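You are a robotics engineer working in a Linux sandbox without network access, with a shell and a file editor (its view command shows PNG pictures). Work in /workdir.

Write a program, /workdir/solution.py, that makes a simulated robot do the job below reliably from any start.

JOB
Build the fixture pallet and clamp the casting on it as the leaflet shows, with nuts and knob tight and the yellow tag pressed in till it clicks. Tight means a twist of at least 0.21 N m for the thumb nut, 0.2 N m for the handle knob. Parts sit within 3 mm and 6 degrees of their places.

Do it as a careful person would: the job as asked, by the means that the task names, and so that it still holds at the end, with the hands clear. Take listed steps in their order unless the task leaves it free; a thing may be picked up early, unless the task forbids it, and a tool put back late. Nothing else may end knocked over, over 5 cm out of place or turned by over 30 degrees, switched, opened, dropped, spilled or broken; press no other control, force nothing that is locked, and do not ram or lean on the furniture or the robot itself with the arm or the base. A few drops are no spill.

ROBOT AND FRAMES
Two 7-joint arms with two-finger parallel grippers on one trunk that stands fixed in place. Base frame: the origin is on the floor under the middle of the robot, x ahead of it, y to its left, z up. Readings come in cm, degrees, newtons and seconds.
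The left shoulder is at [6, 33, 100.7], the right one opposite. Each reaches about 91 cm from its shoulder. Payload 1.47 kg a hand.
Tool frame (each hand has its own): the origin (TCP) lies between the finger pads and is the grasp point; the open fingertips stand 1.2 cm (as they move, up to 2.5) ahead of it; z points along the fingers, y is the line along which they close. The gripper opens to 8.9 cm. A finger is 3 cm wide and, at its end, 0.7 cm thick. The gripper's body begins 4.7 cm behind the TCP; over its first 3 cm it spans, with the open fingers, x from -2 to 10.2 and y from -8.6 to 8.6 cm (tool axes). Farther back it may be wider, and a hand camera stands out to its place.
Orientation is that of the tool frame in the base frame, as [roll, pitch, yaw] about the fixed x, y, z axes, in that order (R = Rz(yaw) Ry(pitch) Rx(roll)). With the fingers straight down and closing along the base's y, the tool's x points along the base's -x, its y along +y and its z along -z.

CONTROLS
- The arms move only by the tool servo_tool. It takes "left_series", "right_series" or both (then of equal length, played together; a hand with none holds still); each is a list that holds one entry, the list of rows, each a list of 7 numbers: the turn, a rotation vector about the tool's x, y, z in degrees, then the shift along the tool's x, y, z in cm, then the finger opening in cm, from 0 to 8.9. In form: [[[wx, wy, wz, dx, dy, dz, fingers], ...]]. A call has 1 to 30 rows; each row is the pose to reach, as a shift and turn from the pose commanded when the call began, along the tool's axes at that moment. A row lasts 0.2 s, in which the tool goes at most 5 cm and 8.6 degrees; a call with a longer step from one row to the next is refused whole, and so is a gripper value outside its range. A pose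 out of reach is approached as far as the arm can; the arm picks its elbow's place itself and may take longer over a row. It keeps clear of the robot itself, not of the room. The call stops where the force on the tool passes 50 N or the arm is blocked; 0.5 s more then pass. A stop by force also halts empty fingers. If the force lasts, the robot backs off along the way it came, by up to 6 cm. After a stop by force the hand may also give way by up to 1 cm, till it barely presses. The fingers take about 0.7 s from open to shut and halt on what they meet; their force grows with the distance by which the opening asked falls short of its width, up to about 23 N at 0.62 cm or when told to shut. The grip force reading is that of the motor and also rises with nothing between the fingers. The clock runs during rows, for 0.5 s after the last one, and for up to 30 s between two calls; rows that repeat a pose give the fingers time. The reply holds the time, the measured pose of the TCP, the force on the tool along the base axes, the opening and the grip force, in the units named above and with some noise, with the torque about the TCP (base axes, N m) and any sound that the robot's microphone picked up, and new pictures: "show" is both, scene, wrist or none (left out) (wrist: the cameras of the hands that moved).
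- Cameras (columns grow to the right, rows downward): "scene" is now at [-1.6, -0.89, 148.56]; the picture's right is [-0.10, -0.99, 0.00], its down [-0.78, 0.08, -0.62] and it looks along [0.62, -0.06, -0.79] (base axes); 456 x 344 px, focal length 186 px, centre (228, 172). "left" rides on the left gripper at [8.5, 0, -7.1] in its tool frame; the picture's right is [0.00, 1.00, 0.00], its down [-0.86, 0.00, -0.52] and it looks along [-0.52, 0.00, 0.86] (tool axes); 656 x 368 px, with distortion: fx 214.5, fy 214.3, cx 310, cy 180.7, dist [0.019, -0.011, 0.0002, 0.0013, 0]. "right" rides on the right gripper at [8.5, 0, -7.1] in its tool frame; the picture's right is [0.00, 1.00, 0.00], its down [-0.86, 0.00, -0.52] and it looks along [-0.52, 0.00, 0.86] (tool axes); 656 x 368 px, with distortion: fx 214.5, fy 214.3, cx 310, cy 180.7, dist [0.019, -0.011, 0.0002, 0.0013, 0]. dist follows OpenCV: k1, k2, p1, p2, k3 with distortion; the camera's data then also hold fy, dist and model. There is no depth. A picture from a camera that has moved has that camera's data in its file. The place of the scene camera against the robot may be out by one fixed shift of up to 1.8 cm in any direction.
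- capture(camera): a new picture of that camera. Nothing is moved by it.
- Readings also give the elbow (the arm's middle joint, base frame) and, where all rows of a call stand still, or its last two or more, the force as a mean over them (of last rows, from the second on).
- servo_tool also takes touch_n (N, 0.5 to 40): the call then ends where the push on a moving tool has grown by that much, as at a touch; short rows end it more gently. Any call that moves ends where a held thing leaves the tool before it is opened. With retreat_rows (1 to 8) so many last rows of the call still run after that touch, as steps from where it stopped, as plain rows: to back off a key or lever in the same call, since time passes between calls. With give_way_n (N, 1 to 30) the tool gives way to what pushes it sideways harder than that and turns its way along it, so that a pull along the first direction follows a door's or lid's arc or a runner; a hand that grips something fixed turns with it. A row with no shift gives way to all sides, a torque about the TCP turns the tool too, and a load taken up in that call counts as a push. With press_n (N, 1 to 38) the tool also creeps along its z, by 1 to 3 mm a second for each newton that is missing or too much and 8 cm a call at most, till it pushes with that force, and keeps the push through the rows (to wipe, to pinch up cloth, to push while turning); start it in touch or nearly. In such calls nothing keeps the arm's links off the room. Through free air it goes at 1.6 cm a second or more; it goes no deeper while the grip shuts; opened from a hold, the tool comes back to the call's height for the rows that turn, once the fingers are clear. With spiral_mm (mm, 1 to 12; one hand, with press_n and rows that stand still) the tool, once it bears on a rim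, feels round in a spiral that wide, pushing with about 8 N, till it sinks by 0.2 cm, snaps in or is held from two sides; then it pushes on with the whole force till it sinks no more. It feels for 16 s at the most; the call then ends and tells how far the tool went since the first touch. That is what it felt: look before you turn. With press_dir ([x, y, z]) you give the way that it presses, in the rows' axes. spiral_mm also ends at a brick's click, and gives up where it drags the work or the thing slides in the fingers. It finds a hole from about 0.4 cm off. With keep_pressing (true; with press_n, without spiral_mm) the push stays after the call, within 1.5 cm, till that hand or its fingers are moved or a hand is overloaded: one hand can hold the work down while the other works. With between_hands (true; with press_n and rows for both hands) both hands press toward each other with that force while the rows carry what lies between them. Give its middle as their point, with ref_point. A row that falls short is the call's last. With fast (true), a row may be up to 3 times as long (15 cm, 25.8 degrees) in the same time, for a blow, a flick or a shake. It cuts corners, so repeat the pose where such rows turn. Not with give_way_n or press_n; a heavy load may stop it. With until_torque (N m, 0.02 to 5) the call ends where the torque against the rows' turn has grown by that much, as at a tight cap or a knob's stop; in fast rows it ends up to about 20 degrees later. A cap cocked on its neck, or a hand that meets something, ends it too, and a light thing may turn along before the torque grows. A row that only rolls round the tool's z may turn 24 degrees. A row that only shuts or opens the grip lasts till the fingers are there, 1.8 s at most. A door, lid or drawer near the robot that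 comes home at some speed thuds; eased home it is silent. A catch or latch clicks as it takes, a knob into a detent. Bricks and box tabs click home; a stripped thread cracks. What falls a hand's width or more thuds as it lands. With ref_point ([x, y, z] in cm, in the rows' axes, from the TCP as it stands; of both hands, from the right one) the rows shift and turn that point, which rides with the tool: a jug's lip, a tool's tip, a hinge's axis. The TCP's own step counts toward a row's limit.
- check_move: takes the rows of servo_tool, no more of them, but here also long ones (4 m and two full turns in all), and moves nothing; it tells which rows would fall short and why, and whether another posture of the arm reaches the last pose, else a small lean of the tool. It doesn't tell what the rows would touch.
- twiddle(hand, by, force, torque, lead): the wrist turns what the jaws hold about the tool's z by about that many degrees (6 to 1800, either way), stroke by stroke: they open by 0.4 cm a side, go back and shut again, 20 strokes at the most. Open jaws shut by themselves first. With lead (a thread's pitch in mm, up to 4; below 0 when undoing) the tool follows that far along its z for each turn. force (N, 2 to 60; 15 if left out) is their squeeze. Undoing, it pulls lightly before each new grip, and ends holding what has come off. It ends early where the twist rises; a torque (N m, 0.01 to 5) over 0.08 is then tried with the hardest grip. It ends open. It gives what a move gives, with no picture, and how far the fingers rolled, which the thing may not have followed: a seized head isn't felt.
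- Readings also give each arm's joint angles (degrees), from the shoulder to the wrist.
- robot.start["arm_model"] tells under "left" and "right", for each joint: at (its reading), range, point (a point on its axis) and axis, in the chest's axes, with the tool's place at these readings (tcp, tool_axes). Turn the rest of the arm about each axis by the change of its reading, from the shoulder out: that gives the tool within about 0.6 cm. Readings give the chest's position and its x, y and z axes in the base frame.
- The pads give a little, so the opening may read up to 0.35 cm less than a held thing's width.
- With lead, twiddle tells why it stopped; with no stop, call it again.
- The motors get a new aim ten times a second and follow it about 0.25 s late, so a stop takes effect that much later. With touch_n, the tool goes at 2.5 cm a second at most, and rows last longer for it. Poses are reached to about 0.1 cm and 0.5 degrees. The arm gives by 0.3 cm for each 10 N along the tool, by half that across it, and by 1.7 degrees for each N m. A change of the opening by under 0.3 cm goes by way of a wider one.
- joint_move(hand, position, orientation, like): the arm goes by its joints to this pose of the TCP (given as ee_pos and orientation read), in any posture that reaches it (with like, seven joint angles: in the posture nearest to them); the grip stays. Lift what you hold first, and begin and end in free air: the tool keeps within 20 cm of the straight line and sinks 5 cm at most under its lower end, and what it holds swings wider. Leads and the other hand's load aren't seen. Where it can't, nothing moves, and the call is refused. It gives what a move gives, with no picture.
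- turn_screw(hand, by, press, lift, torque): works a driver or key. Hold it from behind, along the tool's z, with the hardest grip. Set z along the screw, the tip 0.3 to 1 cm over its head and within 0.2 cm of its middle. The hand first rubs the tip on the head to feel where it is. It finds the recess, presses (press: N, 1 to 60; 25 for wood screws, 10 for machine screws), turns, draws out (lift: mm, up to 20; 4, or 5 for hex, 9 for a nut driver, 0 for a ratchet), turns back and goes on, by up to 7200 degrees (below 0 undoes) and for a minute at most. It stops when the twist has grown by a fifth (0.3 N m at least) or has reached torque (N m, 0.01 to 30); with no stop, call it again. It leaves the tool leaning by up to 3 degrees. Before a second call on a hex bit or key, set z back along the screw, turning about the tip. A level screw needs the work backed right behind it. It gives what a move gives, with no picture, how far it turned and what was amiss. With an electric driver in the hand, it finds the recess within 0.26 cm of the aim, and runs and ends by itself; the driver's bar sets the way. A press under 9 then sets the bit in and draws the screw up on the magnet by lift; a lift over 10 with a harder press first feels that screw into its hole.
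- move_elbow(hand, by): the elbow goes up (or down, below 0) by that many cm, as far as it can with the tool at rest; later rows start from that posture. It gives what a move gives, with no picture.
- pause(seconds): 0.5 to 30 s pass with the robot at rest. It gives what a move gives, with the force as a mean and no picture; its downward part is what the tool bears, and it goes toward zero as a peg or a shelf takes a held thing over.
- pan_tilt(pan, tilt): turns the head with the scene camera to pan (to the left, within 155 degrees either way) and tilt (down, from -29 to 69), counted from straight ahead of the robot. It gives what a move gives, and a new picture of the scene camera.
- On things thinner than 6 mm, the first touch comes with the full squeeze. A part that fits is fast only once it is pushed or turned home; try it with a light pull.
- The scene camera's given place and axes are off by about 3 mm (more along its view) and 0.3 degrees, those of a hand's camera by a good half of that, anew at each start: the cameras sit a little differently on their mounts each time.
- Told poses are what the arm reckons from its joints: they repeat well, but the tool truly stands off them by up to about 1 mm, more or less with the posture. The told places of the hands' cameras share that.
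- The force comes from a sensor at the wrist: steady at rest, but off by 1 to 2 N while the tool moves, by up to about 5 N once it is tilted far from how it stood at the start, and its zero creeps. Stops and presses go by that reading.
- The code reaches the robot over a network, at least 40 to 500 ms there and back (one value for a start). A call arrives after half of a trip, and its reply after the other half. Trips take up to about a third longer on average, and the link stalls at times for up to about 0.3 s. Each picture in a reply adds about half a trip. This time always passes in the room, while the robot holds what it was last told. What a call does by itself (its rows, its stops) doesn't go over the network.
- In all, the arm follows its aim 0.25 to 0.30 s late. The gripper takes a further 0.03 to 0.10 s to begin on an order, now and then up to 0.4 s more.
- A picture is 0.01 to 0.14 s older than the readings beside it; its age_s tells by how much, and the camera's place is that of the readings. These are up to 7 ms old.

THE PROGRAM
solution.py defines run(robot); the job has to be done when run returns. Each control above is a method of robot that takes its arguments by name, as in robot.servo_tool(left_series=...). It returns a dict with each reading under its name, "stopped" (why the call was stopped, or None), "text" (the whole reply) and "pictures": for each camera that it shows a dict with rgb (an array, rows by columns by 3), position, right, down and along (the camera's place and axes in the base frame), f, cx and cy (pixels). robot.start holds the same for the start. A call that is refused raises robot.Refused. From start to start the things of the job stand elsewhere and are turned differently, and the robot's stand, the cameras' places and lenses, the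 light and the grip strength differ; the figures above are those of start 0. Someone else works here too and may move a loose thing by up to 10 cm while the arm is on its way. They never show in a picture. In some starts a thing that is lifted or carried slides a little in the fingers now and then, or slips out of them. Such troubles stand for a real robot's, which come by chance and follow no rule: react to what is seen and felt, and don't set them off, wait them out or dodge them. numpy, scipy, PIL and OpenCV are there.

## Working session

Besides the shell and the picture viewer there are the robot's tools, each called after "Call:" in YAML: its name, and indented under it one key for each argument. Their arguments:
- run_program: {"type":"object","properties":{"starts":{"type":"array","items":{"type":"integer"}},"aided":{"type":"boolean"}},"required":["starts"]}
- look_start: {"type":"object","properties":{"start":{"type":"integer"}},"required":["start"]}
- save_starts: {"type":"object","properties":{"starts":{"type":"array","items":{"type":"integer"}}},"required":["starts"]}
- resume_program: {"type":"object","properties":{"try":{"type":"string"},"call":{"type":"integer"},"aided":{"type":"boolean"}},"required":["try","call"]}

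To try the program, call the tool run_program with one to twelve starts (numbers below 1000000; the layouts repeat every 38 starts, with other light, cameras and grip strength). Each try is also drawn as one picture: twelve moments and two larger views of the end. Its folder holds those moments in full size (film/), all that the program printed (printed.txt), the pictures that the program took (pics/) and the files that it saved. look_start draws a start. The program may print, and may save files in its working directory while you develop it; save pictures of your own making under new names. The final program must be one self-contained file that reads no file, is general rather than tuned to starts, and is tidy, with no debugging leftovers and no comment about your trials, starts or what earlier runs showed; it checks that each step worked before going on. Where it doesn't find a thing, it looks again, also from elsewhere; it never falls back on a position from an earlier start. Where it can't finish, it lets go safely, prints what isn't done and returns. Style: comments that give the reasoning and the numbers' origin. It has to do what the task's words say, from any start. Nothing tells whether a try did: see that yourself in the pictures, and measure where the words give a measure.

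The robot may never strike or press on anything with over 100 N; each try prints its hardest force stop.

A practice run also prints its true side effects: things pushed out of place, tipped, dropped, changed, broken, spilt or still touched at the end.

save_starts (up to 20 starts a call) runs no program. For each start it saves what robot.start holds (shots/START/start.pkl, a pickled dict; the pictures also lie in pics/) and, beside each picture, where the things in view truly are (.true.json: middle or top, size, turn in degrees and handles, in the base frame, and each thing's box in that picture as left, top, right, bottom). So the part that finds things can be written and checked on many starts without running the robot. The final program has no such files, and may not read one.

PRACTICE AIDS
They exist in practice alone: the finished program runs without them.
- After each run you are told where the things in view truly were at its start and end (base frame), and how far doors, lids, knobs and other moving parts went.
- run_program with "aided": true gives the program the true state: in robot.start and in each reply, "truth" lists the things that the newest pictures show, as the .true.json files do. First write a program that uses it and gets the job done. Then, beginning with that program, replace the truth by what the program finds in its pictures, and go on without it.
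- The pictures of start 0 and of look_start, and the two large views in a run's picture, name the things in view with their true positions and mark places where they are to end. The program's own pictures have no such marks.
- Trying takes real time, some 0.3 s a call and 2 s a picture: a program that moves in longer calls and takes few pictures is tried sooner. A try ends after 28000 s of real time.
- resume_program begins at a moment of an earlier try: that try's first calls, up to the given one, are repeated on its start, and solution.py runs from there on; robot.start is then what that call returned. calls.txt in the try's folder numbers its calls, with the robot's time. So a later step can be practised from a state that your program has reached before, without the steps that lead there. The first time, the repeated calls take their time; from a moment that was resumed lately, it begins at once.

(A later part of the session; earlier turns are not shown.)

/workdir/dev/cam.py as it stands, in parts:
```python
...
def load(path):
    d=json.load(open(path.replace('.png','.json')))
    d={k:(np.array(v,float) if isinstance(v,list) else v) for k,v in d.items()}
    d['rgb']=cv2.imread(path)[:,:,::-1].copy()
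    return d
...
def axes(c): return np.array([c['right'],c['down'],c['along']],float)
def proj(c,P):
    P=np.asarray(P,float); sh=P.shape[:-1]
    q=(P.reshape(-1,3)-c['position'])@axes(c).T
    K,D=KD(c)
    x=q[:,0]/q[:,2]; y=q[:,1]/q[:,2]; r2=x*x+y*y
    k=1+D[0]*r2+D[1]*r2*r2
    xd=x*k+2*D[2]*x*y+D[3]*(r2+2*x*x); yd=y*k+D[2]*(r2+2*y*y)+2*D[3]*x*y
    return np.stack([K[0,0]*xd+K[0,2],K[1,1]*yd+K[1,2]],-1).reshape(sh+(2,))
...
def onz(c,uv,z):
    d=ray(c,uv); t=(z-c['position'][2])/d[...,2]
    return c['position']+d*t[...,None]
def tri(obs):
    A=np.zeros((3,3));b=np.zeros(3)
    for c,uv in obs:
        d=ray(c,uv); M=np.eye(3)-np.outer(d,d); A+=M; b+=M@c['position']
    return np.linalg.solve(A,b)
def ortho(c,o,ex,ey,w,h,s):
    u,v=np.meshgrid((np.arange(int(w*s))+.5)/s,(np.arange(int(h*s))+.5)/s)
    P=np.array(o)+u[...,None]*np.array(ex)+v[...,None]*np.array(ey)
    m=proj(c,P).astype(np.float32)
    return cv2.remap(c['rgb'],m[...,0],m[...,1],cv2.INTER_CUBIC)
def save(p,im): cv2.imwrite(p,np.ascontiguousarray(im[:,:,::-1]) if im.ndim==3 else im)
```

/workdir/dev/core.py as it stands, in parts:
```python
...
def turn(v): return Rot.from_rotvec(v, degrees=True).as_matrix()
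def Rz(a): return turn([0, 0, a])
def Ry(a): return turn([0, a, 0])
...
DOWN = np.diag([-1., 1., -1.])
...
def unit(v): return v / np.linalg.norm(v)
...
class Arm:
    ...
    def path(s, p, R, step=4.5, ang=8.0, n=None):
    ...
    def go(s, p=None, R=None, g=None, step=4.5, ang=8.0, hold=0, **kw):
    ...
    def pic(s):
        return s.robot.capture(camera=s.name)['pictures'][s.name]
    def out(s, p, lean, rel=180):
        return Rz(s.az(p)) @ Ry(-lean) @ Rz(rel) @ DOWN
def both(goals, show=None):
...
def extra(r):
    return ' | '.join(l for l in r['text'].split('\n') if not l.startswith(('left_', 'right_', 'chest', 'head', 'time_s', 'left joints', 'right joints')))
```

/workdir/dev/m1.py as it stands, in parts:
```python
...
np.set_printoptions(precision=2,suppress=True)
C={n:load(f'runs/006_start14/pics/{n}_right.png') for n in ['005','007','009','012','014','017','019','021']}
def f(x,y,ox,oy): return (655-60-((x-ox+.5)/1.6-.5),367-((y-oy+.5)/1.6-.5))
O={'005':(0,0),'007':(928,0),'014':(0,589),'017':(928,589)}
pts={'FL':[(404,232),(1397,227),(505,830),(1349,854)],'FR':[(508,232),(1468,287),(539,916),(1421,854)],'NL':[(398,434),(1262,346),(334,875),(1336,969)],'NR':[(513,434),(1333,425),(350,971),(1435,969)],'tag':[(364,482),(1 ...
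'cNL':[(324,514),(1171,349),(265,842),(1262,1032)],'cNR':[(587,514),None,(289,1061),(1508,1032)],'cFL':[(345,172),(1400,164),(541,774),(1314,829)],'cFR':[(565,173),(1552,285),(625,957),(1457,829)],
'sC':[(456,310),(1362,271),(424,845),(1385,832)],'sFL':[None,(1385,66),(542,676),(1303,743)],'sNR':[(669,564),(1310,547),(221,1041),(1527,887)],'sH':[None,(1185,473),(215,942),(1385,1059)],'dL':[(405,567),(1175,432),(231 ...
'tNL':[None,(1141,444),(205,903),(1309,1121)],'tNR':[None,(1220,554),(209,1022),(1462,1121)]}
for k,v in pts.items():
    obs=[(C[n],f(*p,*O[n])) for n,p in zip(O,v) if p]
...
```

View /workdir/pics/a.png

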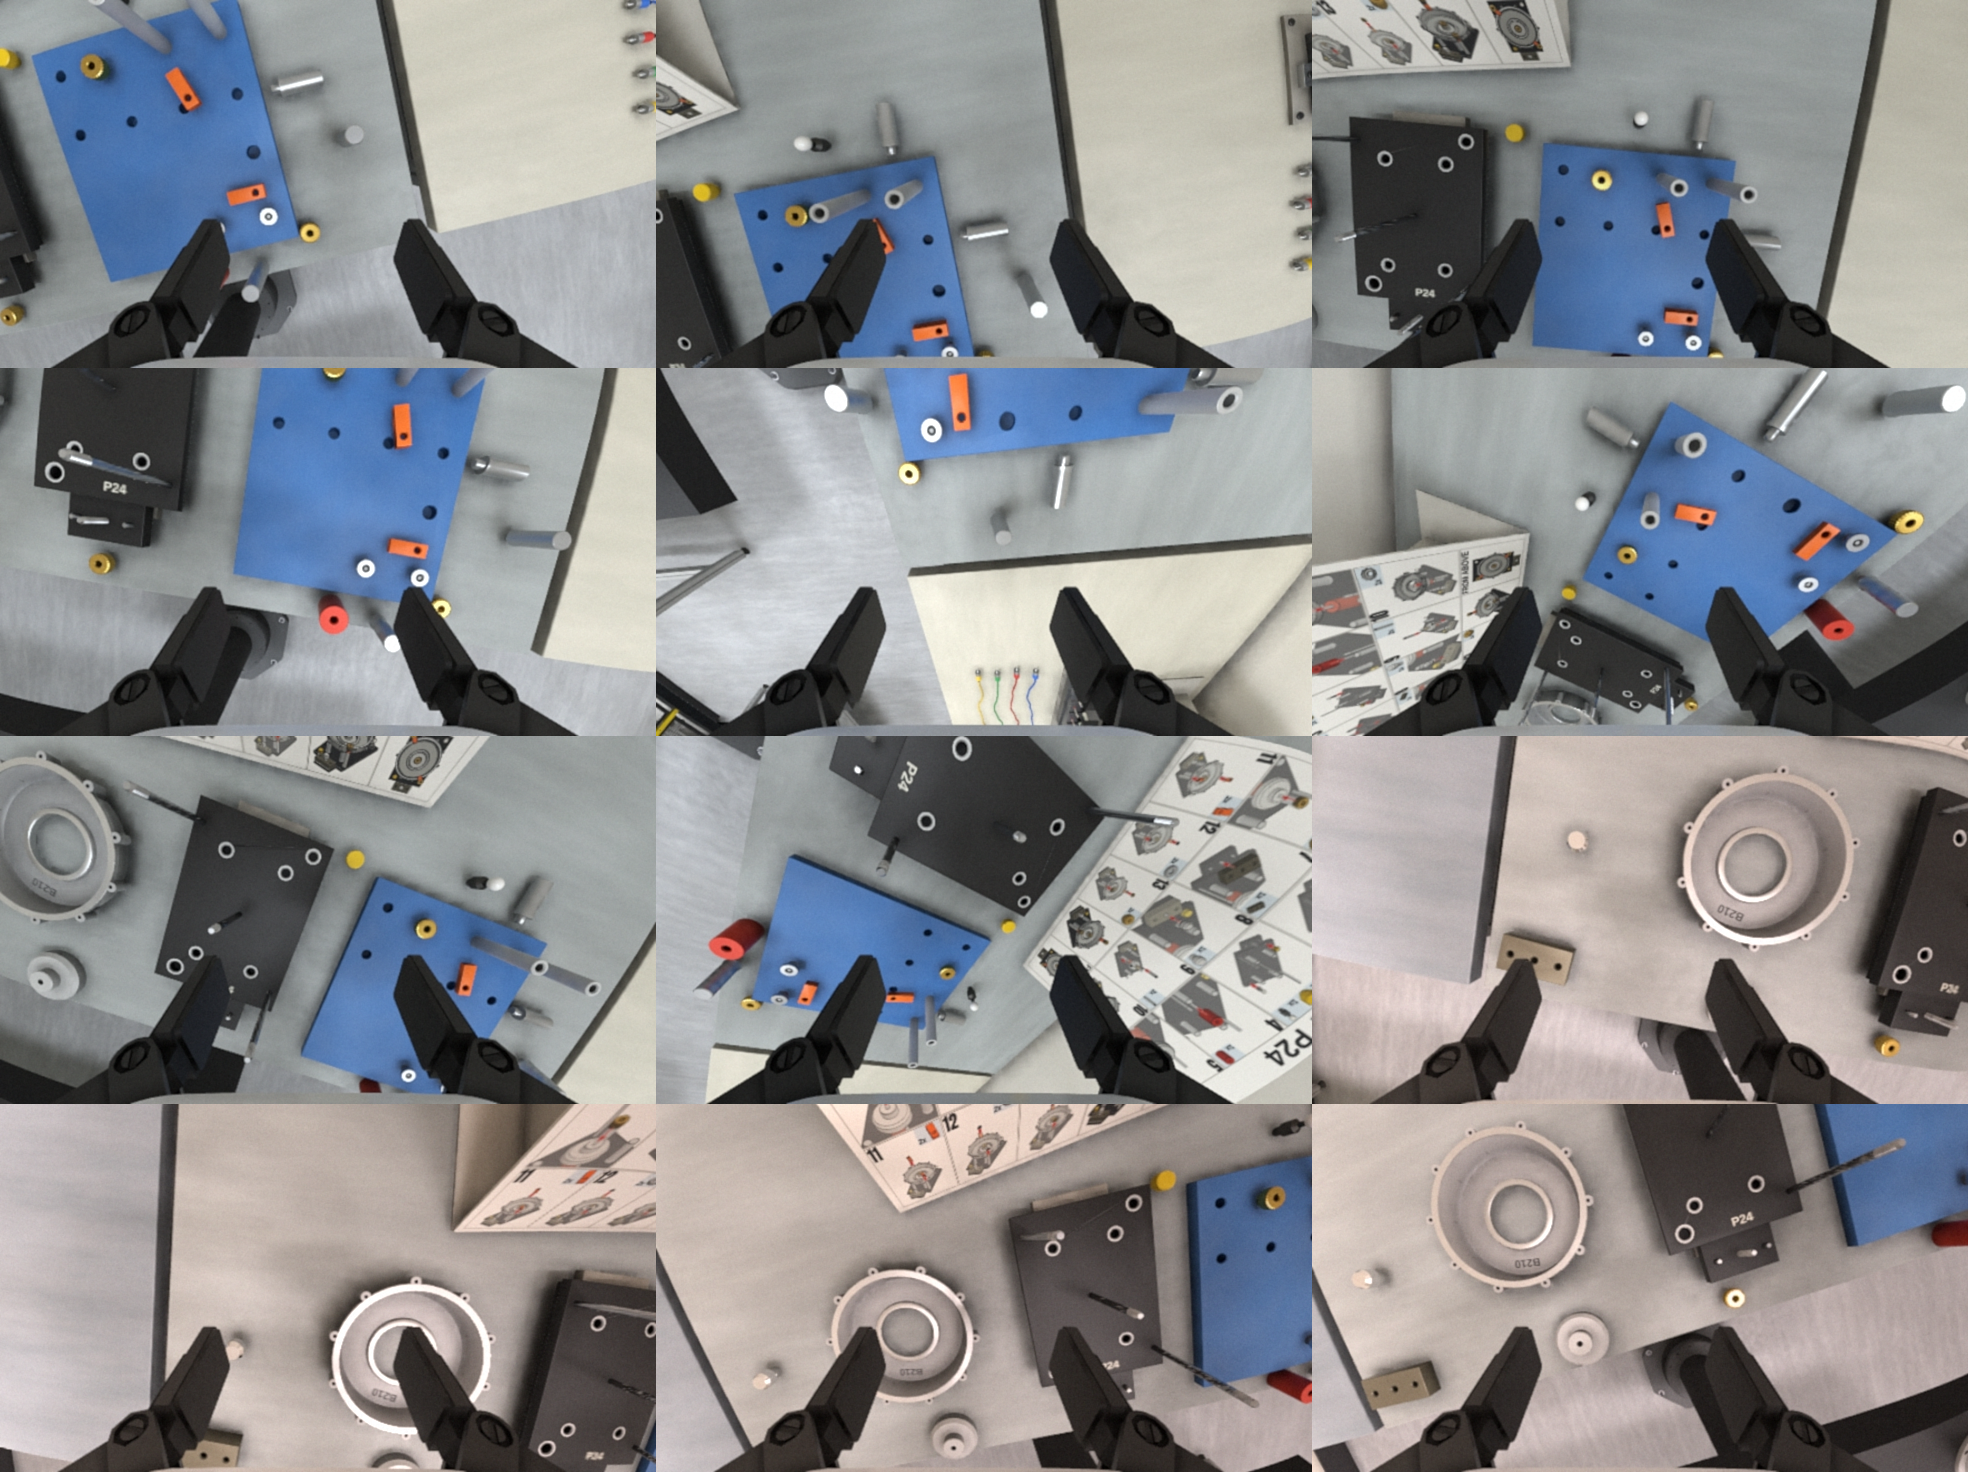

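```bash
cd /workdir; cat > dev/m2.py <<'EOF'
import sys,glob; sys.path.insert(0,'dev')
from cam import *
from core import *
from scipy.optimize import least_squares
RINGS=np.array([[7.5,4],[7.5,-4],[-7.5,4],[-7.5,-4],[10.8,-6.7],[-10.6,6.2]])
RR=[(.58,1.0)]*5+[(.8,1.28)]
def templ(ri,ro,s):
    n=int((ro+.45)*s); y,x=np.mgrid[-n:n+1,-n:n+1]/s; r=np.hypot(x,y)
    return cv2.GaussianBlur(((r>ri)&(r<ro)).astype(np.float32),(0,0),.1*s)
def top(c,x,y,z,h,s):
    n=int(h*s); a=np.arange(-n,n+1)/s; X,Y=np.meshgrid(a,a,indexing='ij')
    m=proj(c,np.stack([x+X,y+Y,z+0*X],-1)).astype(np.float32)
    return cv2.remap(c['rgb'],m[...,0],m[...,1],cv2.INTER_LINEAR)
def mounted(c,m):
    c=dict(c); A=axes(c); c['position']=c['position']+m[:3]@A; A=turn(m[3:])@A
    c['right'],c['down'],c['along']=A; return c
def findring(c,P,k,h=2.6):
    s=12; g=top(c,*P,h,s).astype(np.float32).mean(2); t=templ(*RR[k],s)
    r=cv2.matchTemplate(g,t,cv2.TM_CCOEFF_NORMED); i,j=np.unravel_index(r.argmax(),r.shape)
    if r[i,j]<.8 or min(i,j)<1 or max(i,j)>len(r)-2: return None
    di=.5*(r[i-1,j]-r[i+1,j])/(r[i-1,j]-2*r[i,j]+r[i+1,j]); dj=.5*(r[i,j-1]-r[i,j+1])/(r[i,j-1]-2*r[i,j]+r[i,j+1])
    o=(len(r)-1)/2
    return proj(c,P+[(i+di-o)/s,(j+dj-o)/s,0])
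def W(pose,q): return np.array([pose[0],pose[1],pose[2]])+Rz(pose[3])@np.r_[q,0]
if __name__=='__main__':
  D=[]
  for run,p0 in (('008_start0',(63,-4)),('008_start5',(68,1)),('008_start23',(53,6)),('008_start32',(48,11)),('006_start14',(48,6))):
    cs=[(h,load(f)) for h,n in enumerate(('left','right')) for f in sorted(glob.glob(f'runs/{run}/pics/*{n}.png'))]
    best=None
    for dx in (-3,-1.5,0,1.5,3):
        pose=np.array([p0[0]+dx,p0[1],77,0.]); obs=[(h,c,k,uv) for h,c in cs for k in range(6) if (uv:=findring(c,W(pose,RINGS[k]),k)) is not None and (W(pose,RINGS[k])-c['position'])@c['along']>5]
        if best is None or len(obs)>len(best[1]): best=(pose,obs)
    D.append(best)
  def res(v):
    G=RINGS+v[:12].reshape(6,2); out=[v[:12]*3]
    for i,(p,obs) in enumerate(D):
        w=v[12+16*i:28+16*i]
        out.append(np.concatenate([proj(mounted(c,w[4+6*h:10+6*h]),W(p+w[:4],G[k]))-uv for h,c,k,uv in obs])/.4)
        out.append(w[4:]/.2)
    return np.concatenate(out)
  r=least_squares(res,np.zeros(12+16*len(D)),loss='soft_l1'); v=r.x
  G=RINGS+v[:12].reshape(6,2); print((G-G[:4].mean(0)).round(3))
  for i,(p,obs) in enumerate(D):
    w=v[12+16*i:28+16*i]; e=np.array([proj(mounted(c,w[4+6*h:10+6*h]),W(p+w[:4],G[k]))-uv for h,c,k,uv in obs])
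    print(len(obs),p+w[:4],w[4:10],w[10:],e.std(0),np.abs(e).max())
  w=v[-16:]; c=mounted(load('runs/006_start14/pics/005_right.png'),w[10:]); p=D[-1][0]+w[:4]
  pickle.dump((p,w[4:10],w[10:]),open('dev/cal14.pkl','wb'))
  ims=[top(c,*W(p,G[k]),2,50) for k in (2,4,5)]
  for im in ims:
    for rr in (.5,1.0): cv2.circle(im,(100,100),int(rr*50),(255,0,255),1)
  save('pics/a.png',np.hstack(ims))
EOF
time python3 dev/m2.py
```

```text
[[  7.39   4.01]
 [  7.41  -3.98]
 [ -7.41   3.98]
 [ -7.39  -4.01]
 [ 10.61  -6.57]
 [-10.41   6.17]]
61 [63.07 -3.99 77.15 -0.08] [ 0.02 -0.06 -0.22  0.12 -0.18  0.01] [-0.03  0.05 -0.11  0.13  0.01  0.14] [0.2  0.11] 0.8618120310758854
54 [67.98  1.03 77.02 -0.13] [ 0.07 -0.19  0.43 -0.04  0.26 -0.12] [-0.05 -0.05  0.23  0.17 -0.1  -0.19] [0.3  0.37] 0.9911935467609112
64 [53.03  5.97 77.2  -0.22] [ 0.    0.25 -0.13  0.1  -0.02 -0.09] [ 0.1   0.15  0.19 -0.11 -0.05 -0.07] [0.22 0.23] 0.8609755600331823
56 [48.03 10.91 77.15 -0.11] [ 0.08  0.09  0.47  0.1  -0.05  0.26] [-0.03  0.07  0.26  0.06 -0.12 -0.04] [0.16 0.22] 0.5324049277518839
72 [47.96  6.16 77.24 -0.18] [ 0.31 -0.01  0.08  0.09  0.11 -0.02] [ 0.15  0.03  0.11  0.16  0.06 -0.11] [0.14 0.19] 0.5644783376511668
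real	0m20.650s
user	0m21.484s
sys	0m0.180s
```

View /workdir/pics/a.png

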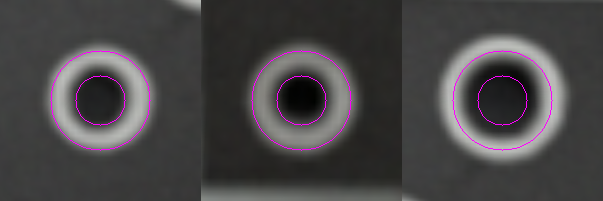

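```bash
cd /workdir; cat > dev/m3.py <<'EOF'
import sys,glob; sys.path.insert(0,'dev')
from m2 import *
p,mL,mR=pickle.load(open('dev/cal14.pkl','rb'))
src=open('dev/m1.py').read()
exec(src[src.index("def f("):src.index("for k,v in pts")])
C={n:mounted(load(f'runs/006_start14/pics/{n}_right.png'),mR) for n in ['005','007','009','012','014','017','019','021']}
for k,v in pts.items():
    obs=[(C[n],f(*q,*O[n])) for n,q in zip(O,v) if q]
    P=tri(obs); print(k,Rz(-p[3]-.12)@(P-[p[0],p[1],0]),np.array([np.linalg.norm(proj(c,P)-uv) for c,uv in obs]))
def side(c,P,z0,z1,w=2.5,S=50):
    d=np.array(P)-c['position'][:2]; d=unit(d); ex=np.array([d[1],-d[0],0])
    im=ortho(c,np.r_[P,z1]-w*ex,ex,[0,0,-1],2*w,z1-z0,S).copy()
    for z in np.arange(np.ceil(z0),z1): cv2.line(im,(0,int((z1-z)*S)),(25,int((z1-z)*S)),(255,0,255)); cv2.putText(im,str(int(z)),(0,int((z1-z)*S)-2),0,.4,(255,0,255))
    for x in np.arange(-2,2.1,.5): cv2.line(im,(int((w+x)*S),0),(int((w+x)*S),10 if x%1 else 20),(255,0,255))
    return im
if __name__=='__main__':
  Lc={n:mounted(load(f'runs/006_start14/pics/{n}_left.png'),mL) for n in ['053','056','064']}
  q=lambda x,y:(p[:3]+Rz(p[3]+.12)@[x,y,0])[:2]
  ims=[side(C['017'],q(0,0),73,90),side(C['017'],q(-9.6,-7.6),73,90),side(C['017'],q(-15.3,0),73,90),side(Lc['053'],q(-15.3,0),73,90),side(Lc['053'],q(-15.3,3.2),73,90),side(Lc['053'],[30.8,24.3],73,90,4.5),side(Lc['064'],[30.1,51.6],73,90)]
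  save('pics/a.png',np.hstack(ims))
EOF
python3 dev/m3.py
```

```text
FL [ 7.38  3.97 77.17] [0.33 0.11 0.45 0.2 ]
FR [ 7.41 -4.06 77.15] [0.29 0.04 0.74 0.41]
NL [-7.41  3.96 77.16] [0.42 0.28 0.54 0.11]
NR [-7.43 -4.06 77.17] [0.43 0.36 0.38 0.28]
tag [-10.44   6.14  77.21] [0.58 0.33 0.53 0.33]
dat [10.68 -6.66 77.06] [0.23 0.1  0.3  0.09]
cNL [-12.45   8.67  77.12] [0.53 0.27 0.23 0.12]
cNR [-12.46  -8.77  77.07] [1.03 0.8  0.37]
cFL [12.58  8.74 76.91] [1.39 0.67 0.57 0.6 ]
cFR [12.48 -8.83 76.97] [0.34 0.13 0.96 0.72]
sC [ 0.03  0.01 85.44] [0.23 0.2  1.13 0.62]
sFL [ 9.37  7.42 88.57] [0.53 1.75 0.69]
sNR [-9.56 -7.61 88.63] [0.23 0.55 0.4  0.23]
sH [-15.22  -0.03  79.79] [0.66 0.5  0.36]
dL [-15.15   3.14  77.91] [0.69 0.34 0.68 0.32]
dR [-15.15  -3.24  77.88] [0.49 0.49 0.73 0.07]
tNL [-17.69   4.57  76.83] [0.41 0.32 0.14]
tNR [-17.7   -4.66  76.75] [0.17 0.24 0.06]
```

View /workdir/pics/a.png

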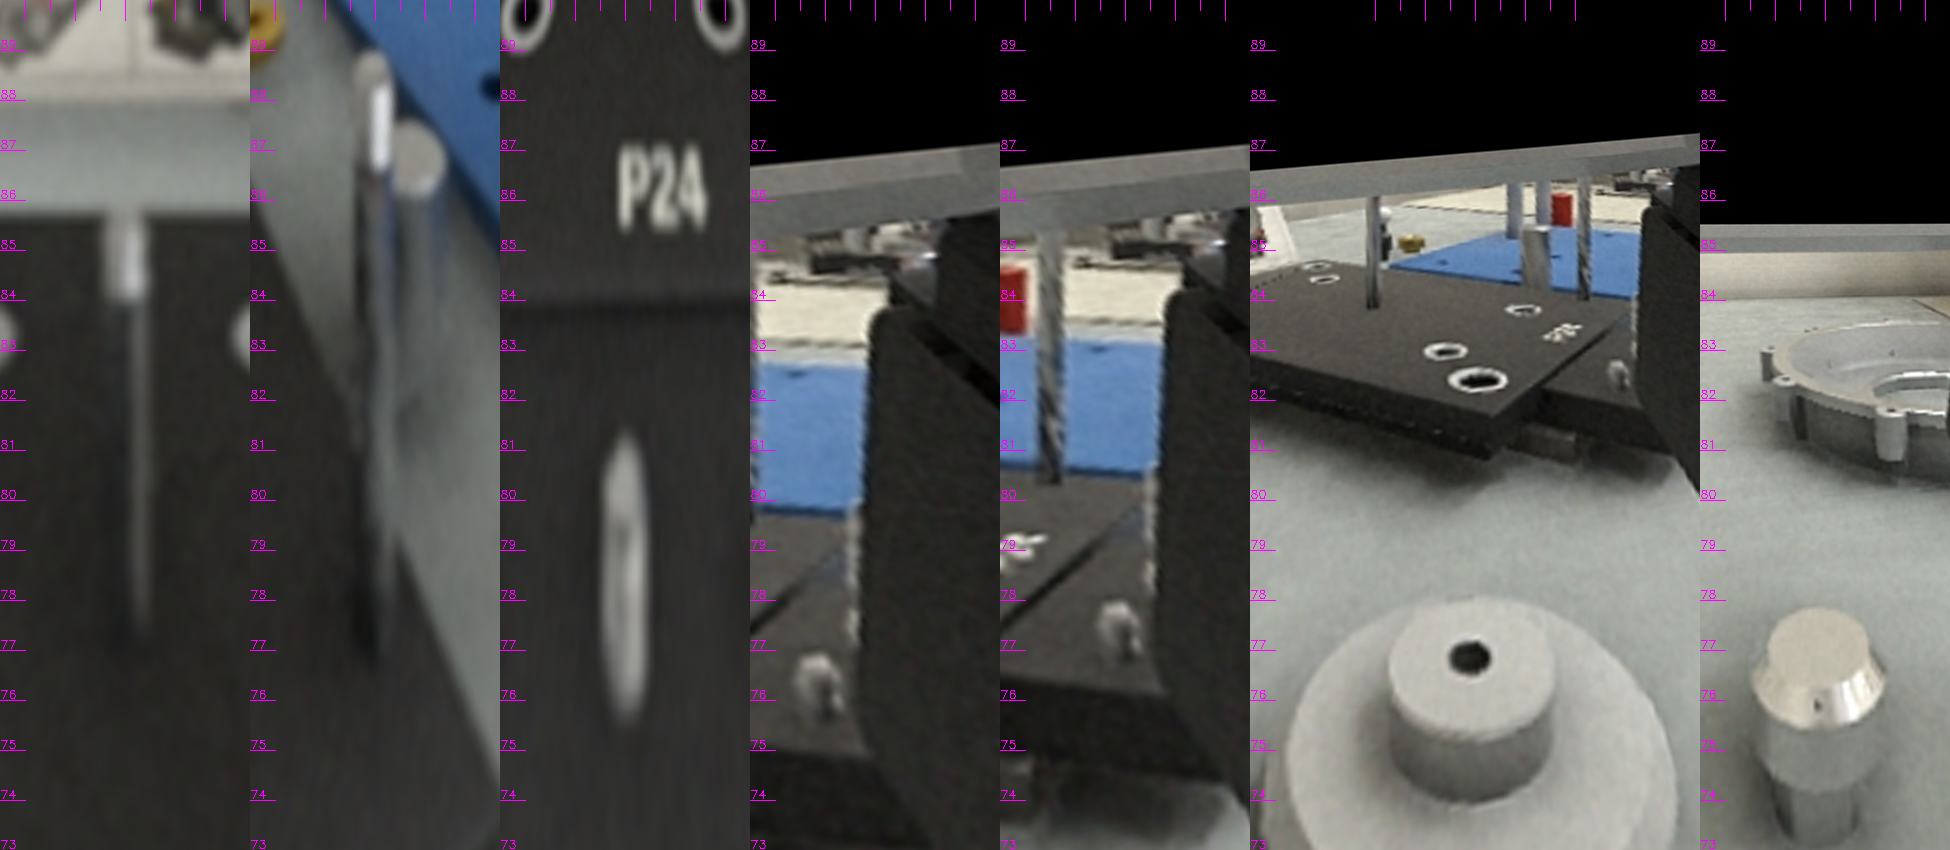

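```bash
cd /workdir; cat > dev/exp.py <<'EOF'
def tip(g): return 2.5 - 5.5 + np.sqrt(5.5**2 - ((g - 1.7) / 2)**2)
def show(tag, A, r=None):
    print(f'{tag}: t={A.last["time_s"]} p={A.mp} F={A.F} T={A.T} gap={A.gap} grip={A.grip} j7={A.q[6]}', extra(r or A.last).replace("; the commanded pose now lies on the row's line, as far along as the tool got", '')[:420])
def pick(A, xy, yaw, tipz, w, op=None, safe=93):
    R = Rz(yaw) @ DOWN
    A.go([A.p[0], A.p[1], max(A.p[2], safe)])
    A.go([*xy, safe], R, g=op or w + 1.6)
    A.go([*xy, tipz + tip(w) + 2])
    A.go([*xy, tipz + tip(w)], step=1)
    A.go(g=0); show('grip', A)
    A.go([*xy, safe])
def place(A, xy, yaw, z, w, above=2.0, safe=93, force=8, release=True, **kw):
    """z: TCP height expected at the seat"""
    R = Rz(yaw) @ DOWN
    A.go([A.p[0], A.p[1], max(A.p[2], safe)])
    A.go([*xy, safe], R)
    A.go([*xy, z + above + .5]); show('over', A)
    A.go([*xy, z - .4], step=.3, touch_n=3); show(f'touch (seat {z:.2f})', A)
    A.go(hold=3, press_n=force, **kw); show('press', A)
    if release:
        A.go(g=w + 1.2); A.go([*A.p[:2], safe])
def sidelook(L, R, P):
    R.go(P, Rz(180) @ DOWN)
    c = L.pic(); print('side', R.mp, R.gap); R.pic()
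EOF
cat dev/core.py dev/cam.py dev/exp.py > solution.py; cat >> solution.py <<'EOF'

def run(robot):
    L = Arm(robot, 'left'); R = Arm(robot, 'right')
    both([(L, [42, 35, 105], Rz(180) @ DOWN), (R, [38, -44, 92], Rz(180) @ DOWN)])
    c = R.pic(); hsv = cv2.cvtColor(c['rgb'], cv2.COLOR_RGB2HSV)
    m = (hsv[..., 0] > 20) & (hsv[..., 0] < 34) & (hsv[..., 1] > 150); v, u = np.nonzero(m)
    Q = onz(c, np.c_[u, v], 75.4); Q = Q[np.hypot(Q[:, 0] - 31.2, Q[:, 1] + 44.2) < 3]; tag = Q.mean(0)[:2]; print('tag', tag)
    L.go([42, -8, 103], Rz(150) @ DOWN)
    L.go([42, 0, 98], Rz(90) @ Ry(-59) @ DOWN if False else Rz(-90) @ Ry(-50) @ DOWN)
    P = np.array([48., 6])
    S = [42, -16, 100]
    pick(R, [35.3, -45.8], 180, 78.4, 2.2); sidelook(L, R, S)
    L.go([42, 35, 105], Rz(180) @ DOWN)
    z = 78.4 + 2.5 + 3.1 - 1.1
    place(R, P + [7.4, 4], 180, z, 2.2)
    pick(R, [44.8, -44.2], 180, 78.4, 2.2); place(R, P + [7.4, -4] + [.15, 0], 180, z, 2.2)
    pick(R, [43.5, -5.7], 270, 78.4, 2.2); place(R, P + [-7.4, 4] + [.3, 0], 180, z, 2.2)
    pick(R, [30.4, -6.8], 180, 78.4, 2.2); place(R, P + [-7.4, -4] + [0, .3], 130, z, 2.2, spiral_mm=5)
    pick(R, tag, 180, 74.7, 2.4)
    L.go([42, 0, 98], Rz(-90) @ Ry(-50) @ DOWN); sidelook(L, R, S); L.go([42, 35, 105], Rz(180) @ DOWN)
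    place(R, P + [-10.4, 6.2], 140, 74.7 + 2.5 + 3.1 - .6, 2.4, release=False)
    for f in (15, 22, 30):
        R.go(hold=4, press_n=f); show(f'press {f}', R)
    R.go(g=3.6); R.go([*R.p[:2], 93]); R.pic()
    pick(R, [65.5, -17], 180, 75.5, 1.7)
    L.go([42, 0, 98], Rz(-90) @ Ry(-50) @ DOWN); sidelook(L, R, S); L.go([42, 35, 105], Rz(180) @ DOWN)
    place(R, P + [10.6, -6.6], 235, 75.5 + 2.5 + 3.1 - 1.1, 1.7)
    pick(R, [58, -42.9], 180, 76.5, 3.5); R.pic()
    place(R, P, 180, 76.5 + 2.45 + 3.1, 3.5, above=8.8, safe=95)
    pick(L, [30.8, 24.3], 180, 75.8, 3.2, op=5); L.pic()
    R.go([42, -35, 100])
    place(L, P, 180, 75.8 + 2.45 + 7.7, 3.2, above=4.2, safe=95)
    L.go([42, 35, 105], Rz(180) @ DOWN)
    pick(R, [56.5, -6], 270, 74.3, 2.8, op=4) if False else pick(R, [65.7, -22.2], 180, 74.3, 2.8, op=4)
    L.go([42, 0, 98], Rz(-90) @ Ry(-50) @ DOWN); sidelook(L, R, S); L.go([42, 35, 105], Rz(180) @ DOWN)
    place(R, P, 180, 74.3 + 2.47 + 11.5, 2.8, above=.6, safe=95, force=3, release=False)
    R.pic()
EOF
```

```text
(no output)
```

Call:
run_program:
  starts: [14]

```text
start 14: the program ran to its end; ended at 253 s after 150 calls; force stops 0; side effects: fp nut1 is still touched; picture: runs/009_start14/film.png
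truly, at the start (base frame, cm): rest post middle [30.4, -6.8, 77.3], turned 82.0 degrees; rest post middle [35.3, -45.8, 77.3], turned 13.0 degrees; rest post middle [44.8, -44.2, 77.3], turned 44.0 degrees; rest post middle [43.5, -5.7, 77.3], turned -2.0 degrees; centre pillar middle [58.0, -42.9, 76.3], turned 131.0 degrees; locating spigot middle [30.8, 24.3, 75.5], turned -87.0 degrees; datum ball middle [65.5, -17.0, 76.7], turned 135.0 degrees; handle block middle [32.7, 37.2, 75.1], turned 103.0 degrees; casting middle [50.4, 41.5, 75.7], turned 76.0 degrees; clamp sleeve middle [56.0, -27.0, 80.1], turned -90.0 degrees; clamp finger middle [25.0, -0.6, 74.5], turned -87.0 degrees; clamp washer middle [32.5, -27.0, 76.6], turned -90.0 degrees; clamp sleeve middle [56.0, -34.0, 80.1], turned -90.0 degrees; clamp finger middle [38.5, -39.8, 74.5], turned 1.0 degrees; clamp washer middle [32.5, -34.0, 76.6], turned -90.0 degrees; thumb nut middle [39.9, -43.6, 74.8], turned 171.0 degrees
truly, at the end (base frame, cm): rest post middle [40.6, 2.0, 79.4], turned 34.0 degrees; rest post middle [55.3, 10.0, 79.4], turned 11.0 degrees; rest post middle [51.6, 1.4, 78.3], turned 102.0 degrees; rest post middle [34.5, 8.5, 78.1], turned -157.0 degrees; locating spigot middle [48.0, 6.0, 83.3], turned -88.0 degrees; datum ball middle [58.6, -0.6, 78.8], turned -170.0 degrees; handle block middle [32.7, 37.2, 75.1], turned 103.0 degrees; casting middle [50.4, 41.5, 75.7], turned 76.0 degrees; clamp sleeve middle [56.0, -27.0, 80.1], turned -90.0 degrees; clamp finger middle [25.0, -0.6, 74.5], turned -87.0 degrees; clamp washer middle [32.5, -27.0, 76.6], turned -90.0 degrees; clamp sleeve middle [56.0, -34.0, 80.1], turned -90.0 degrees; clamp finger middle [38.5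, -39.8, 74.5], turned 1.0 degrees; clamp washer middle [32.5, -34.0, 76.6], turned -90.0 degrees; thumb nut middle [39.9, -43.6, 74.8], turned 171.0 degrees; thumb nut middle [56.5, -6.0, 74.8], turned 73.0 degrees
29.9] T=[-0.26  0.29  0.03] gap=0.0 grip=22.0 j7=95.6 
SHORT right None [37.57 12.18 91.38] [37.62 12.25 93.  ] [ 53.7  18.1   1.6 102.7  -0.8  59.1  95.5] 
grip: t=153.4 p=[ 65.39 -17.04  77.97] F=[-0.5  0.7  0.1] T=[-0.08 -0.05  0.  ] gap=1.8 grip=27.8 j7=13.0 
side [ 41.95 -15.98 100.08] 1.8
over: t=170.2 p=[58.6  -0.63 82.45] F=[ 0.1  0.1 -0.7] T=[-0.01  0.03  0.  ] gap=1.8 grip=28.5 j7=-21.8 
touch (seat 80.00): t=173.0 p=[58.52 -0.54 80.09] F=[-0.3 -0.1  0.4] T=[0.01 0.05 0.  ] gap=1.8 grip=27.6 j7=-21.6 stopped in row 10 (right hand): the force on the tool changed by as much as was asked
press: t=174.4 p=[58.54 -0.53 80.09] F=[-3.9 -1.2  7.8] T=[-0.07  0.05 -0.01] gap=1.8 grip=27.7 j7=-21.6 
SHORT right None [58.54 -0.59 92.45] [58.54 -0.53 93.  ] [ 28.6  31.    4.1  81.6  -2.3  67.6 -21.9] 
grip: t=185.0 p=[ 58.11 -42.91  78.82] F=[0.1 0.2 0. ] T=[-0.02  0.    0.01] gap=3.53 grip=27.9 j7=-18.1 
over: t=192.3 p=[48.    5.97 91.43] F=[-0.1  0.  -1.5] T=[ 0.    0.   -0.01] gap=3.53 grip=28.3 j7=44.6 
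touch (seat 82.05): t=198.5 p=[48.01  6.04 84.84] F=[-1.   1.  -1.3] T=[-0.03  0.    0.  ] gap=3.53 grip=27.4 j7=45.1 stopped in row 4 (right hand): the force on the tool changed by as much as was asked
press: t=199.9 p=[48.    6.05 83.54] F=[-1.   2.7 -1.7] T=[ 0.   -0.05  0.  ] gap=3.53 grip=27.6 j7=45.2 
grip: t=209.1 p=[30.86 24.28 78.18] F=[ 0.4 -0.3  1.5] T=[ 0.14 -0.03  0.  ] gap=3.41 grip=28.0 j7=12.8 
over: t=218.0 p=[48.12  5.97 90.52] F=[-0.4 -0.3 -2.8] T=[ 0.06 -0.06  0.  ] gap=3.41 grip=27.7 j7=37.1 
touch (seat 85.95): t=219.8 p=[48.19  5.98 89.57] F=[-0.2 -0.1 -2.4] T=[ 0.03 -0.03  0.  ] gap=3.41 grip=28.1 j7=37.4 stopped in row 6 (left hand): the force on the tool changed by as much as was asked
press: t=221.2 p=[48.18  5.98 89.51] F=[-4.3  2.4  6. ] T=[ 0.15  0.15 -0.01] gap=3.41 grip=28.4 j7=37.5 
SHORT left None [48.15  6.07 94.49] [48.18  5.98 95.  ] [  8.5   7.7  25.4 112.2  -4.1  61.   35.9] 
grip: t=233.4 p=[ 65.74 -22.25  76.8 ] F=[0.  0.3 0.1] T=[-0.03  0.02  0.  ] gap=2.73 grip=27.5 j7=6.6 
side [ 41.99 -15.96 100.  ] 2.73
over: t=249.8 p=[48.02  6.02 89.34] F=[ 0.1  0.2 -0.7] T=[-0.03  0.01 -0.01] gap=2.73 grip=27.6 j7=44.9 
touch (seat 88.27): t=251.5 p=[47.97  6.09 88.22] F=[-0.1  2.3 -0.3] T=[-0.06 -0.03 -0.01] gap=2.73 grip=27.4 j7=45.1 stopped in row 5 (right hand): the force on the tool changed by as much as was asked
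press: t=252.9 p=[47.97  6.1  88.22] F=[-3.   0.6  3.4] T=[-0.08  0.02 -0.03] gap=2.73 grip=27.9 j7=45.1
```

```bash
cd /workdir; cat runs/009_start14/printed.txt; ls runs/009_start14/pics/*.png; tail -3 runs/009_start14/calls.txt
```

```text
tag [ 30.46 -42.91]
grip: t=20.2 p=[ 35.35 -45.82  80.86] F=[-0.1  0.2  0. ] T=[-0.02 -0.02  0.  ] gap=2.08 grip=28.0 j7=-8.8 
side [ 42.04 -16.11 100.06] 2.08
over: t=34.0 p=[55.47 10.01 85.42] F=[ 0.4 -0.3 -2.3] T=[ 0.05  0.04 -0.01] gap=2.08 grip=27.7 j7=39.3 
touch (seat 82.90): t=36.2 p=[55.43 10.04 83.94] F=[ 0.2  0.2 -0.9] T=[ 0.04 -0.02 -0.01] gap=2.08 grip=28.4 j7=39.3 stopped in row 8 (right hand): the force on the tool changed by as much as was asked
press: t=37.6 p=[55.43 10.05 83.86] F=[-5.9 -4.4  7.1] T=[ 0.47 -0.45  0.06] gap=2.08 grip=28.4 j7=39.1 
SHORT right None [55.5  10.12 92.4 ] [55.43 10.05 93.  ] [43.3 40.5 -3.7 66.4  2.6 73.2 39.6] 
grip: t=47.9 p=[ 44.73 -44.22  81.01] F=[ 0.1  0.  -0.2] T=[0.   0.03 0.  ] gap=2.11 grip=27.8 j7=-18.5 
over: t=54.1 p=[55.62  2.06 85.59] F=[ 0.6 -0.1 -0.2] T=[ 0.03  0.07 -0.01] gap=2.11 grip=27.6 j7=33.4 
touch (seat 82.90): t=56.0 p=[55.62  2.01 84.17] F=[ 0.4  0.4 -0.3] T=[0.   0.02 0.01] gap=2.11 grip=27.4 j7=33.3 stopped in row 6 (right hand): the force on the tool changed by as much as was asked
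press: t=57.4 p=[55.66  2.07 84.17] F=[-1.8 -1.   6. ] T=[-0.07  0.08  0.  ] gap=2.08 grip=27.5 j7=33.4 
SHORT right None [55.61  2.04 92.48] [55.66  2.07 93.  ] [39.2 28.6 -5.1 85.3  2.6 66.  33.9] 
grip: t=68.2 p=[43.51 -5.71 80.97] F=[0.  0.3 0.1] T=[-0.05 -0.05  0.01] gap=2.08 grip=27.9 j7=-52.5 
over: t=74.7 p=[40.89 10.03 85.42] F=[ 0.6 -0.2 -1.4] T=[0.04 0.08 0.  ] gap=2.08 grip=27.8 j7=52.4 
touch (seat 82.90): t=76.7 p=[40.91  9.99 84.17] F=[-0.1  0.3  0. ] T=[-0.03  0.    0.01] gap=2.08 grip=28.3 j7=52.4 stopped in row 7 (right hand): the force on the tool changed by as much as was asked
press: t=78.1 p=[40.93 10.04 84.17] F=[-1.8 -1.9  6.5] T=[-0.16  0.07  0.  ] gap=2.08 grip=27.6 j7=52.5 
SHORT right None [40.94  9.99 92.45] [40.93 10.04 93.  ] [ 46.8  18.2   4.8 100.8  -1.9  61.2  52. ] 
grip: t=88.6 p=[30.32 -6.71 80.93] F=[-0.2  0.5  0.2] T=[-0.02 -0.01  0.  ] gap=2.08 grip=27.8 j7=46.7 
over: t=94.1 p=[40.59  2.29 85.48] F=[-0.3  0.  -1.7] T=[ 0.01 -0.04  0.  ] gap=2.08 grip=27.7 j7=96.7 
touch (seat 82.90): t=96.2 p=[40.56  2.24 83.99] F=[-0.3 -1.6 -1.4] T=[-0.14 -0.01  0.  ] gap=2.08 grip=27.5 j7=97.0 stopped in row 7 (right hand): the force on the tool changed by as much as was asked
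SHORT right stopped in row 4 (right hand): it sank and bears again, or is held from two sides; the commanded pose is now the measured one [40.23  2.84 83.42] [40.56  2.24 83.99] [ 40.6  16.8   5.9 118.4  -2.2  47.6  96.9] the right tool went since the first touch: [-0.42, 0.62, -0.51] | stopped in row 4 (right hand): it sank and bears again, or is held from two sides; the commanded pose is now the measured one
press: t=106.8 p=[40.23  2.84 83.42] F=[0.6 0.6 0.5] T=[ 0.01 -0.02  0.  ] gap=2.08 grip=27.9 j7=96.9 the right tool went since the first touch: [-0.42, 0.62, -0.51] | stopped in row 4 (right hand): it sank and bears again, or is held from two sides; the commanded pose is now the measured one
grip: t=116.7 p=[ 30.49 -42.92  77.15] F=[ 0.1  0.1 -0.3] T=[-0.01  0.02  0.  ] gap=0.0 grip=22.1 j7=1.3 
side [ 41.99 -16.13  99.93] 0.0
over: t=135.1 p=[37.5  12.2  82.11] F=[-0.5 -0.3 -0.3] T=[ 0.05 -0.06  0.  ] gap=0.0 grip=22.5 j7=95.7 
touch (seat 79.70): t=136.7 p=[37.5  12.24 81.36] F=[-0.1  0.1  0.2] T=[0. 0. 0.] gap=0.0 grip=22.5 j7=95.8 stopped in row 5 (right hand): the force on the tool changed by as much as was asked
press: t=138.2 p=[37.56 12.16 80.22] F=[0. 0. 0.] T=[0.03 0.01 0.01] gap=0.0 grip=22.2 j7=95.7 
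press 15: t=139.8 p=[37.61 12.25 79.62] F=[-3.3 -6.3 15.3] T=[-0.16  0.2   0.05] gap=0.0 grip=21.6 j7=95.6 
press 22: t=141.5 p=[37.61 12.25 79.62] F=[ -6.  -10.   22.3] T=[-0.21  0.2   0.05] gap=0.0 grip=21.8 j7=95.6 
press 30: t=143.1 p=[37.62 12.25 79.61] F=[ -8.3 -13.8  29.9] T=[-0.26  0.29  0.03] gap=0.0 grip=22.0 j7=95.6 
SHORT right None [37.57 12.18 91.38] [37.62 12.25 93.  ] [ 53.7  18.1   1.6 102.7  -0.8  59.1  95.5] 
grip: t=153.4 p=[ 65.39 -17.04  77.97] F=[-0.5  0.7  0.1] T=[-0.08 -0.05  0.  ] gap=1.8 grip=27.8 j7=13.0 
side [ 41.95 -15.98 100.08] 1.8
over: t=170.2 p=[58.6  -0.63 82.45] F=[ 0.1  0.1 -0.7] T=[-0.01  0.03  0.  ] gap=1.8 grip=28.5 j7=-21.8 
touch (seat 80.00): t=173.0 p=[58.52 -0.54 80.09] F=[-0.3 -0.1  0.4] T=[0.01 0.05 0.  ] gap=1.8 grip=27.6 j7=-21.6 stopped in row 10 (right hand): the force on the tool changed by as much as was asked
press: t=174.4 p=[58.54 -0.53 80.09] F=[-3.9 -1.2  7.8] T=[-0.07  0.05 -0.01] gap=1.8 grip=27.7 j7=-21.6 
SHORT right None [58.54 -0.59 92.45] [58.54 -0.53 93.  ] [ 28.6  31.    4.1  81.6  -2.3  67.6 -21.9] 
grip: t=185.0 p=[ 58.11 -42.91  78.82] F=[0.1 0.2 0. ] T=[-0.02  0.    0.01] gap=3.53 grip=27.9 j7=-18.1 
over: t=192.3 p=[48.    5.97 91.43] F=[-0.1  0.  -1.5] T=[ 0.    0.   -0.01] gap=3.53 grip=28.3 j7=44.6 
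touch (seat 82.05): t=198.5 p=[48.01  6.04 84.84] F=[-1.   1.  -1.3] T=[-0.03  0.    0.  ] gap=3.53 grip=27.4 j7=45.1 stopped in row 4 (right hand): the force on the tool changed by as much as was asked
press: t=199.9 p=[48.    6.05 83.54] F=[-1.   2.7 -1.7] T=[ 0.   -0.05  0.  ] gap=3.53 grip=27.6 j7=45.2 
grip: t=209.1 p=[30.86 24.28 78.18] F=[ 0.4 -0.3  1.5] T=[ 0.14 -0.03  0.  ] gap=3.41 grip=28.0 j7=12.8 
over: t=218.0 p=[48.12  5.97 90.52] F=[-0.4 -0.3 -2.8] T=[ 0.06 -0.06  0.  ] gap=3.41 grip=27.7 j7=37.1 
touch (seat 85.95): t=219.8 p=[48.19  5.98 89.57] F=[-0.2 -0.1 -2.4] T=[ 0.03 -0.03  0.  ] gap=3.41 grip=28.1 j7=37.4 stopped in row 6 (left hand): the force on the tool changed by as much as was asked
press: t=221.2 p=[48.18  5.98 89.51] F=[-4.3  2.4  6. ] T=[ 0.15  0.15 -0.01] gap=3.41 grip=28.4 j7=37.5 
SHORT left None [48.15  6.07 94.49] [48.18  5.98 95.  ] [  8.5   7.7  25.4 112.2  -4.1  61.   35.9] 
grip: t=233.4 p=[ 65.74 -22.25  76.8 ] F=[0.  0.3 0.1] T=[-0.03  0.02  0.  ] gap=2.73 grip=27.5 j7=6.6 
side [ 41.99 -15.96 100.  ] 2.73
over: t=249.8 p=[48.02  6.02 89.34] F=[ 0.1  0.2 -0.7] T=[-0.03  0.01 -0.01] gap=2.73 grip=27.6 j7=44.9 
touch (seat 88.27): t=251.5 p=[47.97  6.09 88.22] F=[-0.1  2.3 -0.3] T=[-0.06 -0.03 -0.01] gap=2.73 grip=27.4 j7=45.1 stopped in row 5 (right hand): the force on the tool changed by as much as was asked
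press: t=252.9 p=[47.97  6.1  88.22] F=[-3.   0.6  3.4] T=[-0.08  0.02 -0.03] gap=2.73 grip=27.9 j7=45.1 
runs/009_start14/pics/000_left.png
runs/009_start14/pics/000_right.png
runs/009_start14/pics/000_scene.png
runs/009_start14/pics/004_right.png
runs/009_start14/pics/018_left.png
runs/009_start14/pics/019_right.png
runs/009_start14/pics/090_left.png
runs/009_start14/pics/091_right.png
runs/009_start14/pics/106_right.png
runs/009_start14/pics/116_left.png
runs/009_start14/pics/117_right.png
runs/009_start14/pics/135_right.png
runs/009_start14/pics/152_left.png
runs/009_start14/pics/172_left.png
runs/009_start14/pics/173_right.png
runs/009_start14/pics/181_right.png
148 251.5 s servo_tool
149 252.9 s servo_tool
150 253.0 s capture
```

```bash
cd /workdir; python3 -c "
import sys,glob; sys.path.insert(0,'dev')
from m3 import *
d='runs/009_start14/pics/'
ims=[side(mounted(load(d+n+'_left.png'),mL),[42,-16],92,102,2.5,45) for n in ('018','116','172')]
a=np.hstack(ims)
r=[load(d+n+'.png')['rgb'] for n in ('004_right','019_right','117_right','135_right','152_left','173_right','181_right','106_right')]
r=[cv2.resize(x[100:368,190:430] if i else x[0:268,190:430],None,fx=1.68,fy=1.68,interpolation=cv2.INTER_CUBIC)[:450,:400] for i,x in enumerate(r)]
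top_=np.hstack([a]+r[:3]); bot=np.hstack(r[3:])
W_=max(top_.shape[1],bot.shape[1])
save('pics/a.png',np.vstack([np.pad(x,((0,0),(0,W_-x.shape[1]),(0,0))) for x in (top_,bot)]))
"
```

```text
FL [ 7.38  3.97 77.17] [0.33 0.11 0.45 0.2 ]
FR [ 7.41 -4.06 77.15] [0.29 0.04 0.74 0.41]
NL [-7.41  3.96 77.16] [0.42 0.28 0.54 0.11]
NR [-7.43 -4.06 77.17] [0.43 0.36 0.38 0.28]
tag [-10.44   6.14  77.21] [0.58 0.33 0.53 0.33]
dat [10.68 -6.66 77.06] [0.23 0.1  0.3  0.09]
cNL [-12.45   8.67  77.12] [0.53 0.27 0.23 0.12]
cNR [-12.46  -8.77  77.07] [1.03 0.8  0.37]
cFL [12.58  8.74 76.91] [1.39 0.67 0.57 0.6 ]
cFR [12.48 -8.83 76.97] [0.34 0.13 0.96 0.72]
sC [ 0.03  0.01 85.44] [0.23 0.2  1.13 0.62]
sFL [ 9.37  7.42 88.57] [0.53 1.75 0.69]
sNR [-9.56 -7.61 88.63] [0.23 0.55 0.4  0.23]
sH [-15.22  -0.03  79.79] [0.66 0.5  0.36]
dL [-15.15   3.14  77.91] [0.69 0.34 0.68 0.32]
dR [-15.15  -3.24  77.88] [0.49 0.49 0.73 0.07]
tNL [-17.69   4.57  76.83] [0.41 0.32 0.14]
tNR [-17.7   -4.66  76.75] [0.17 0.24 0.06]
```

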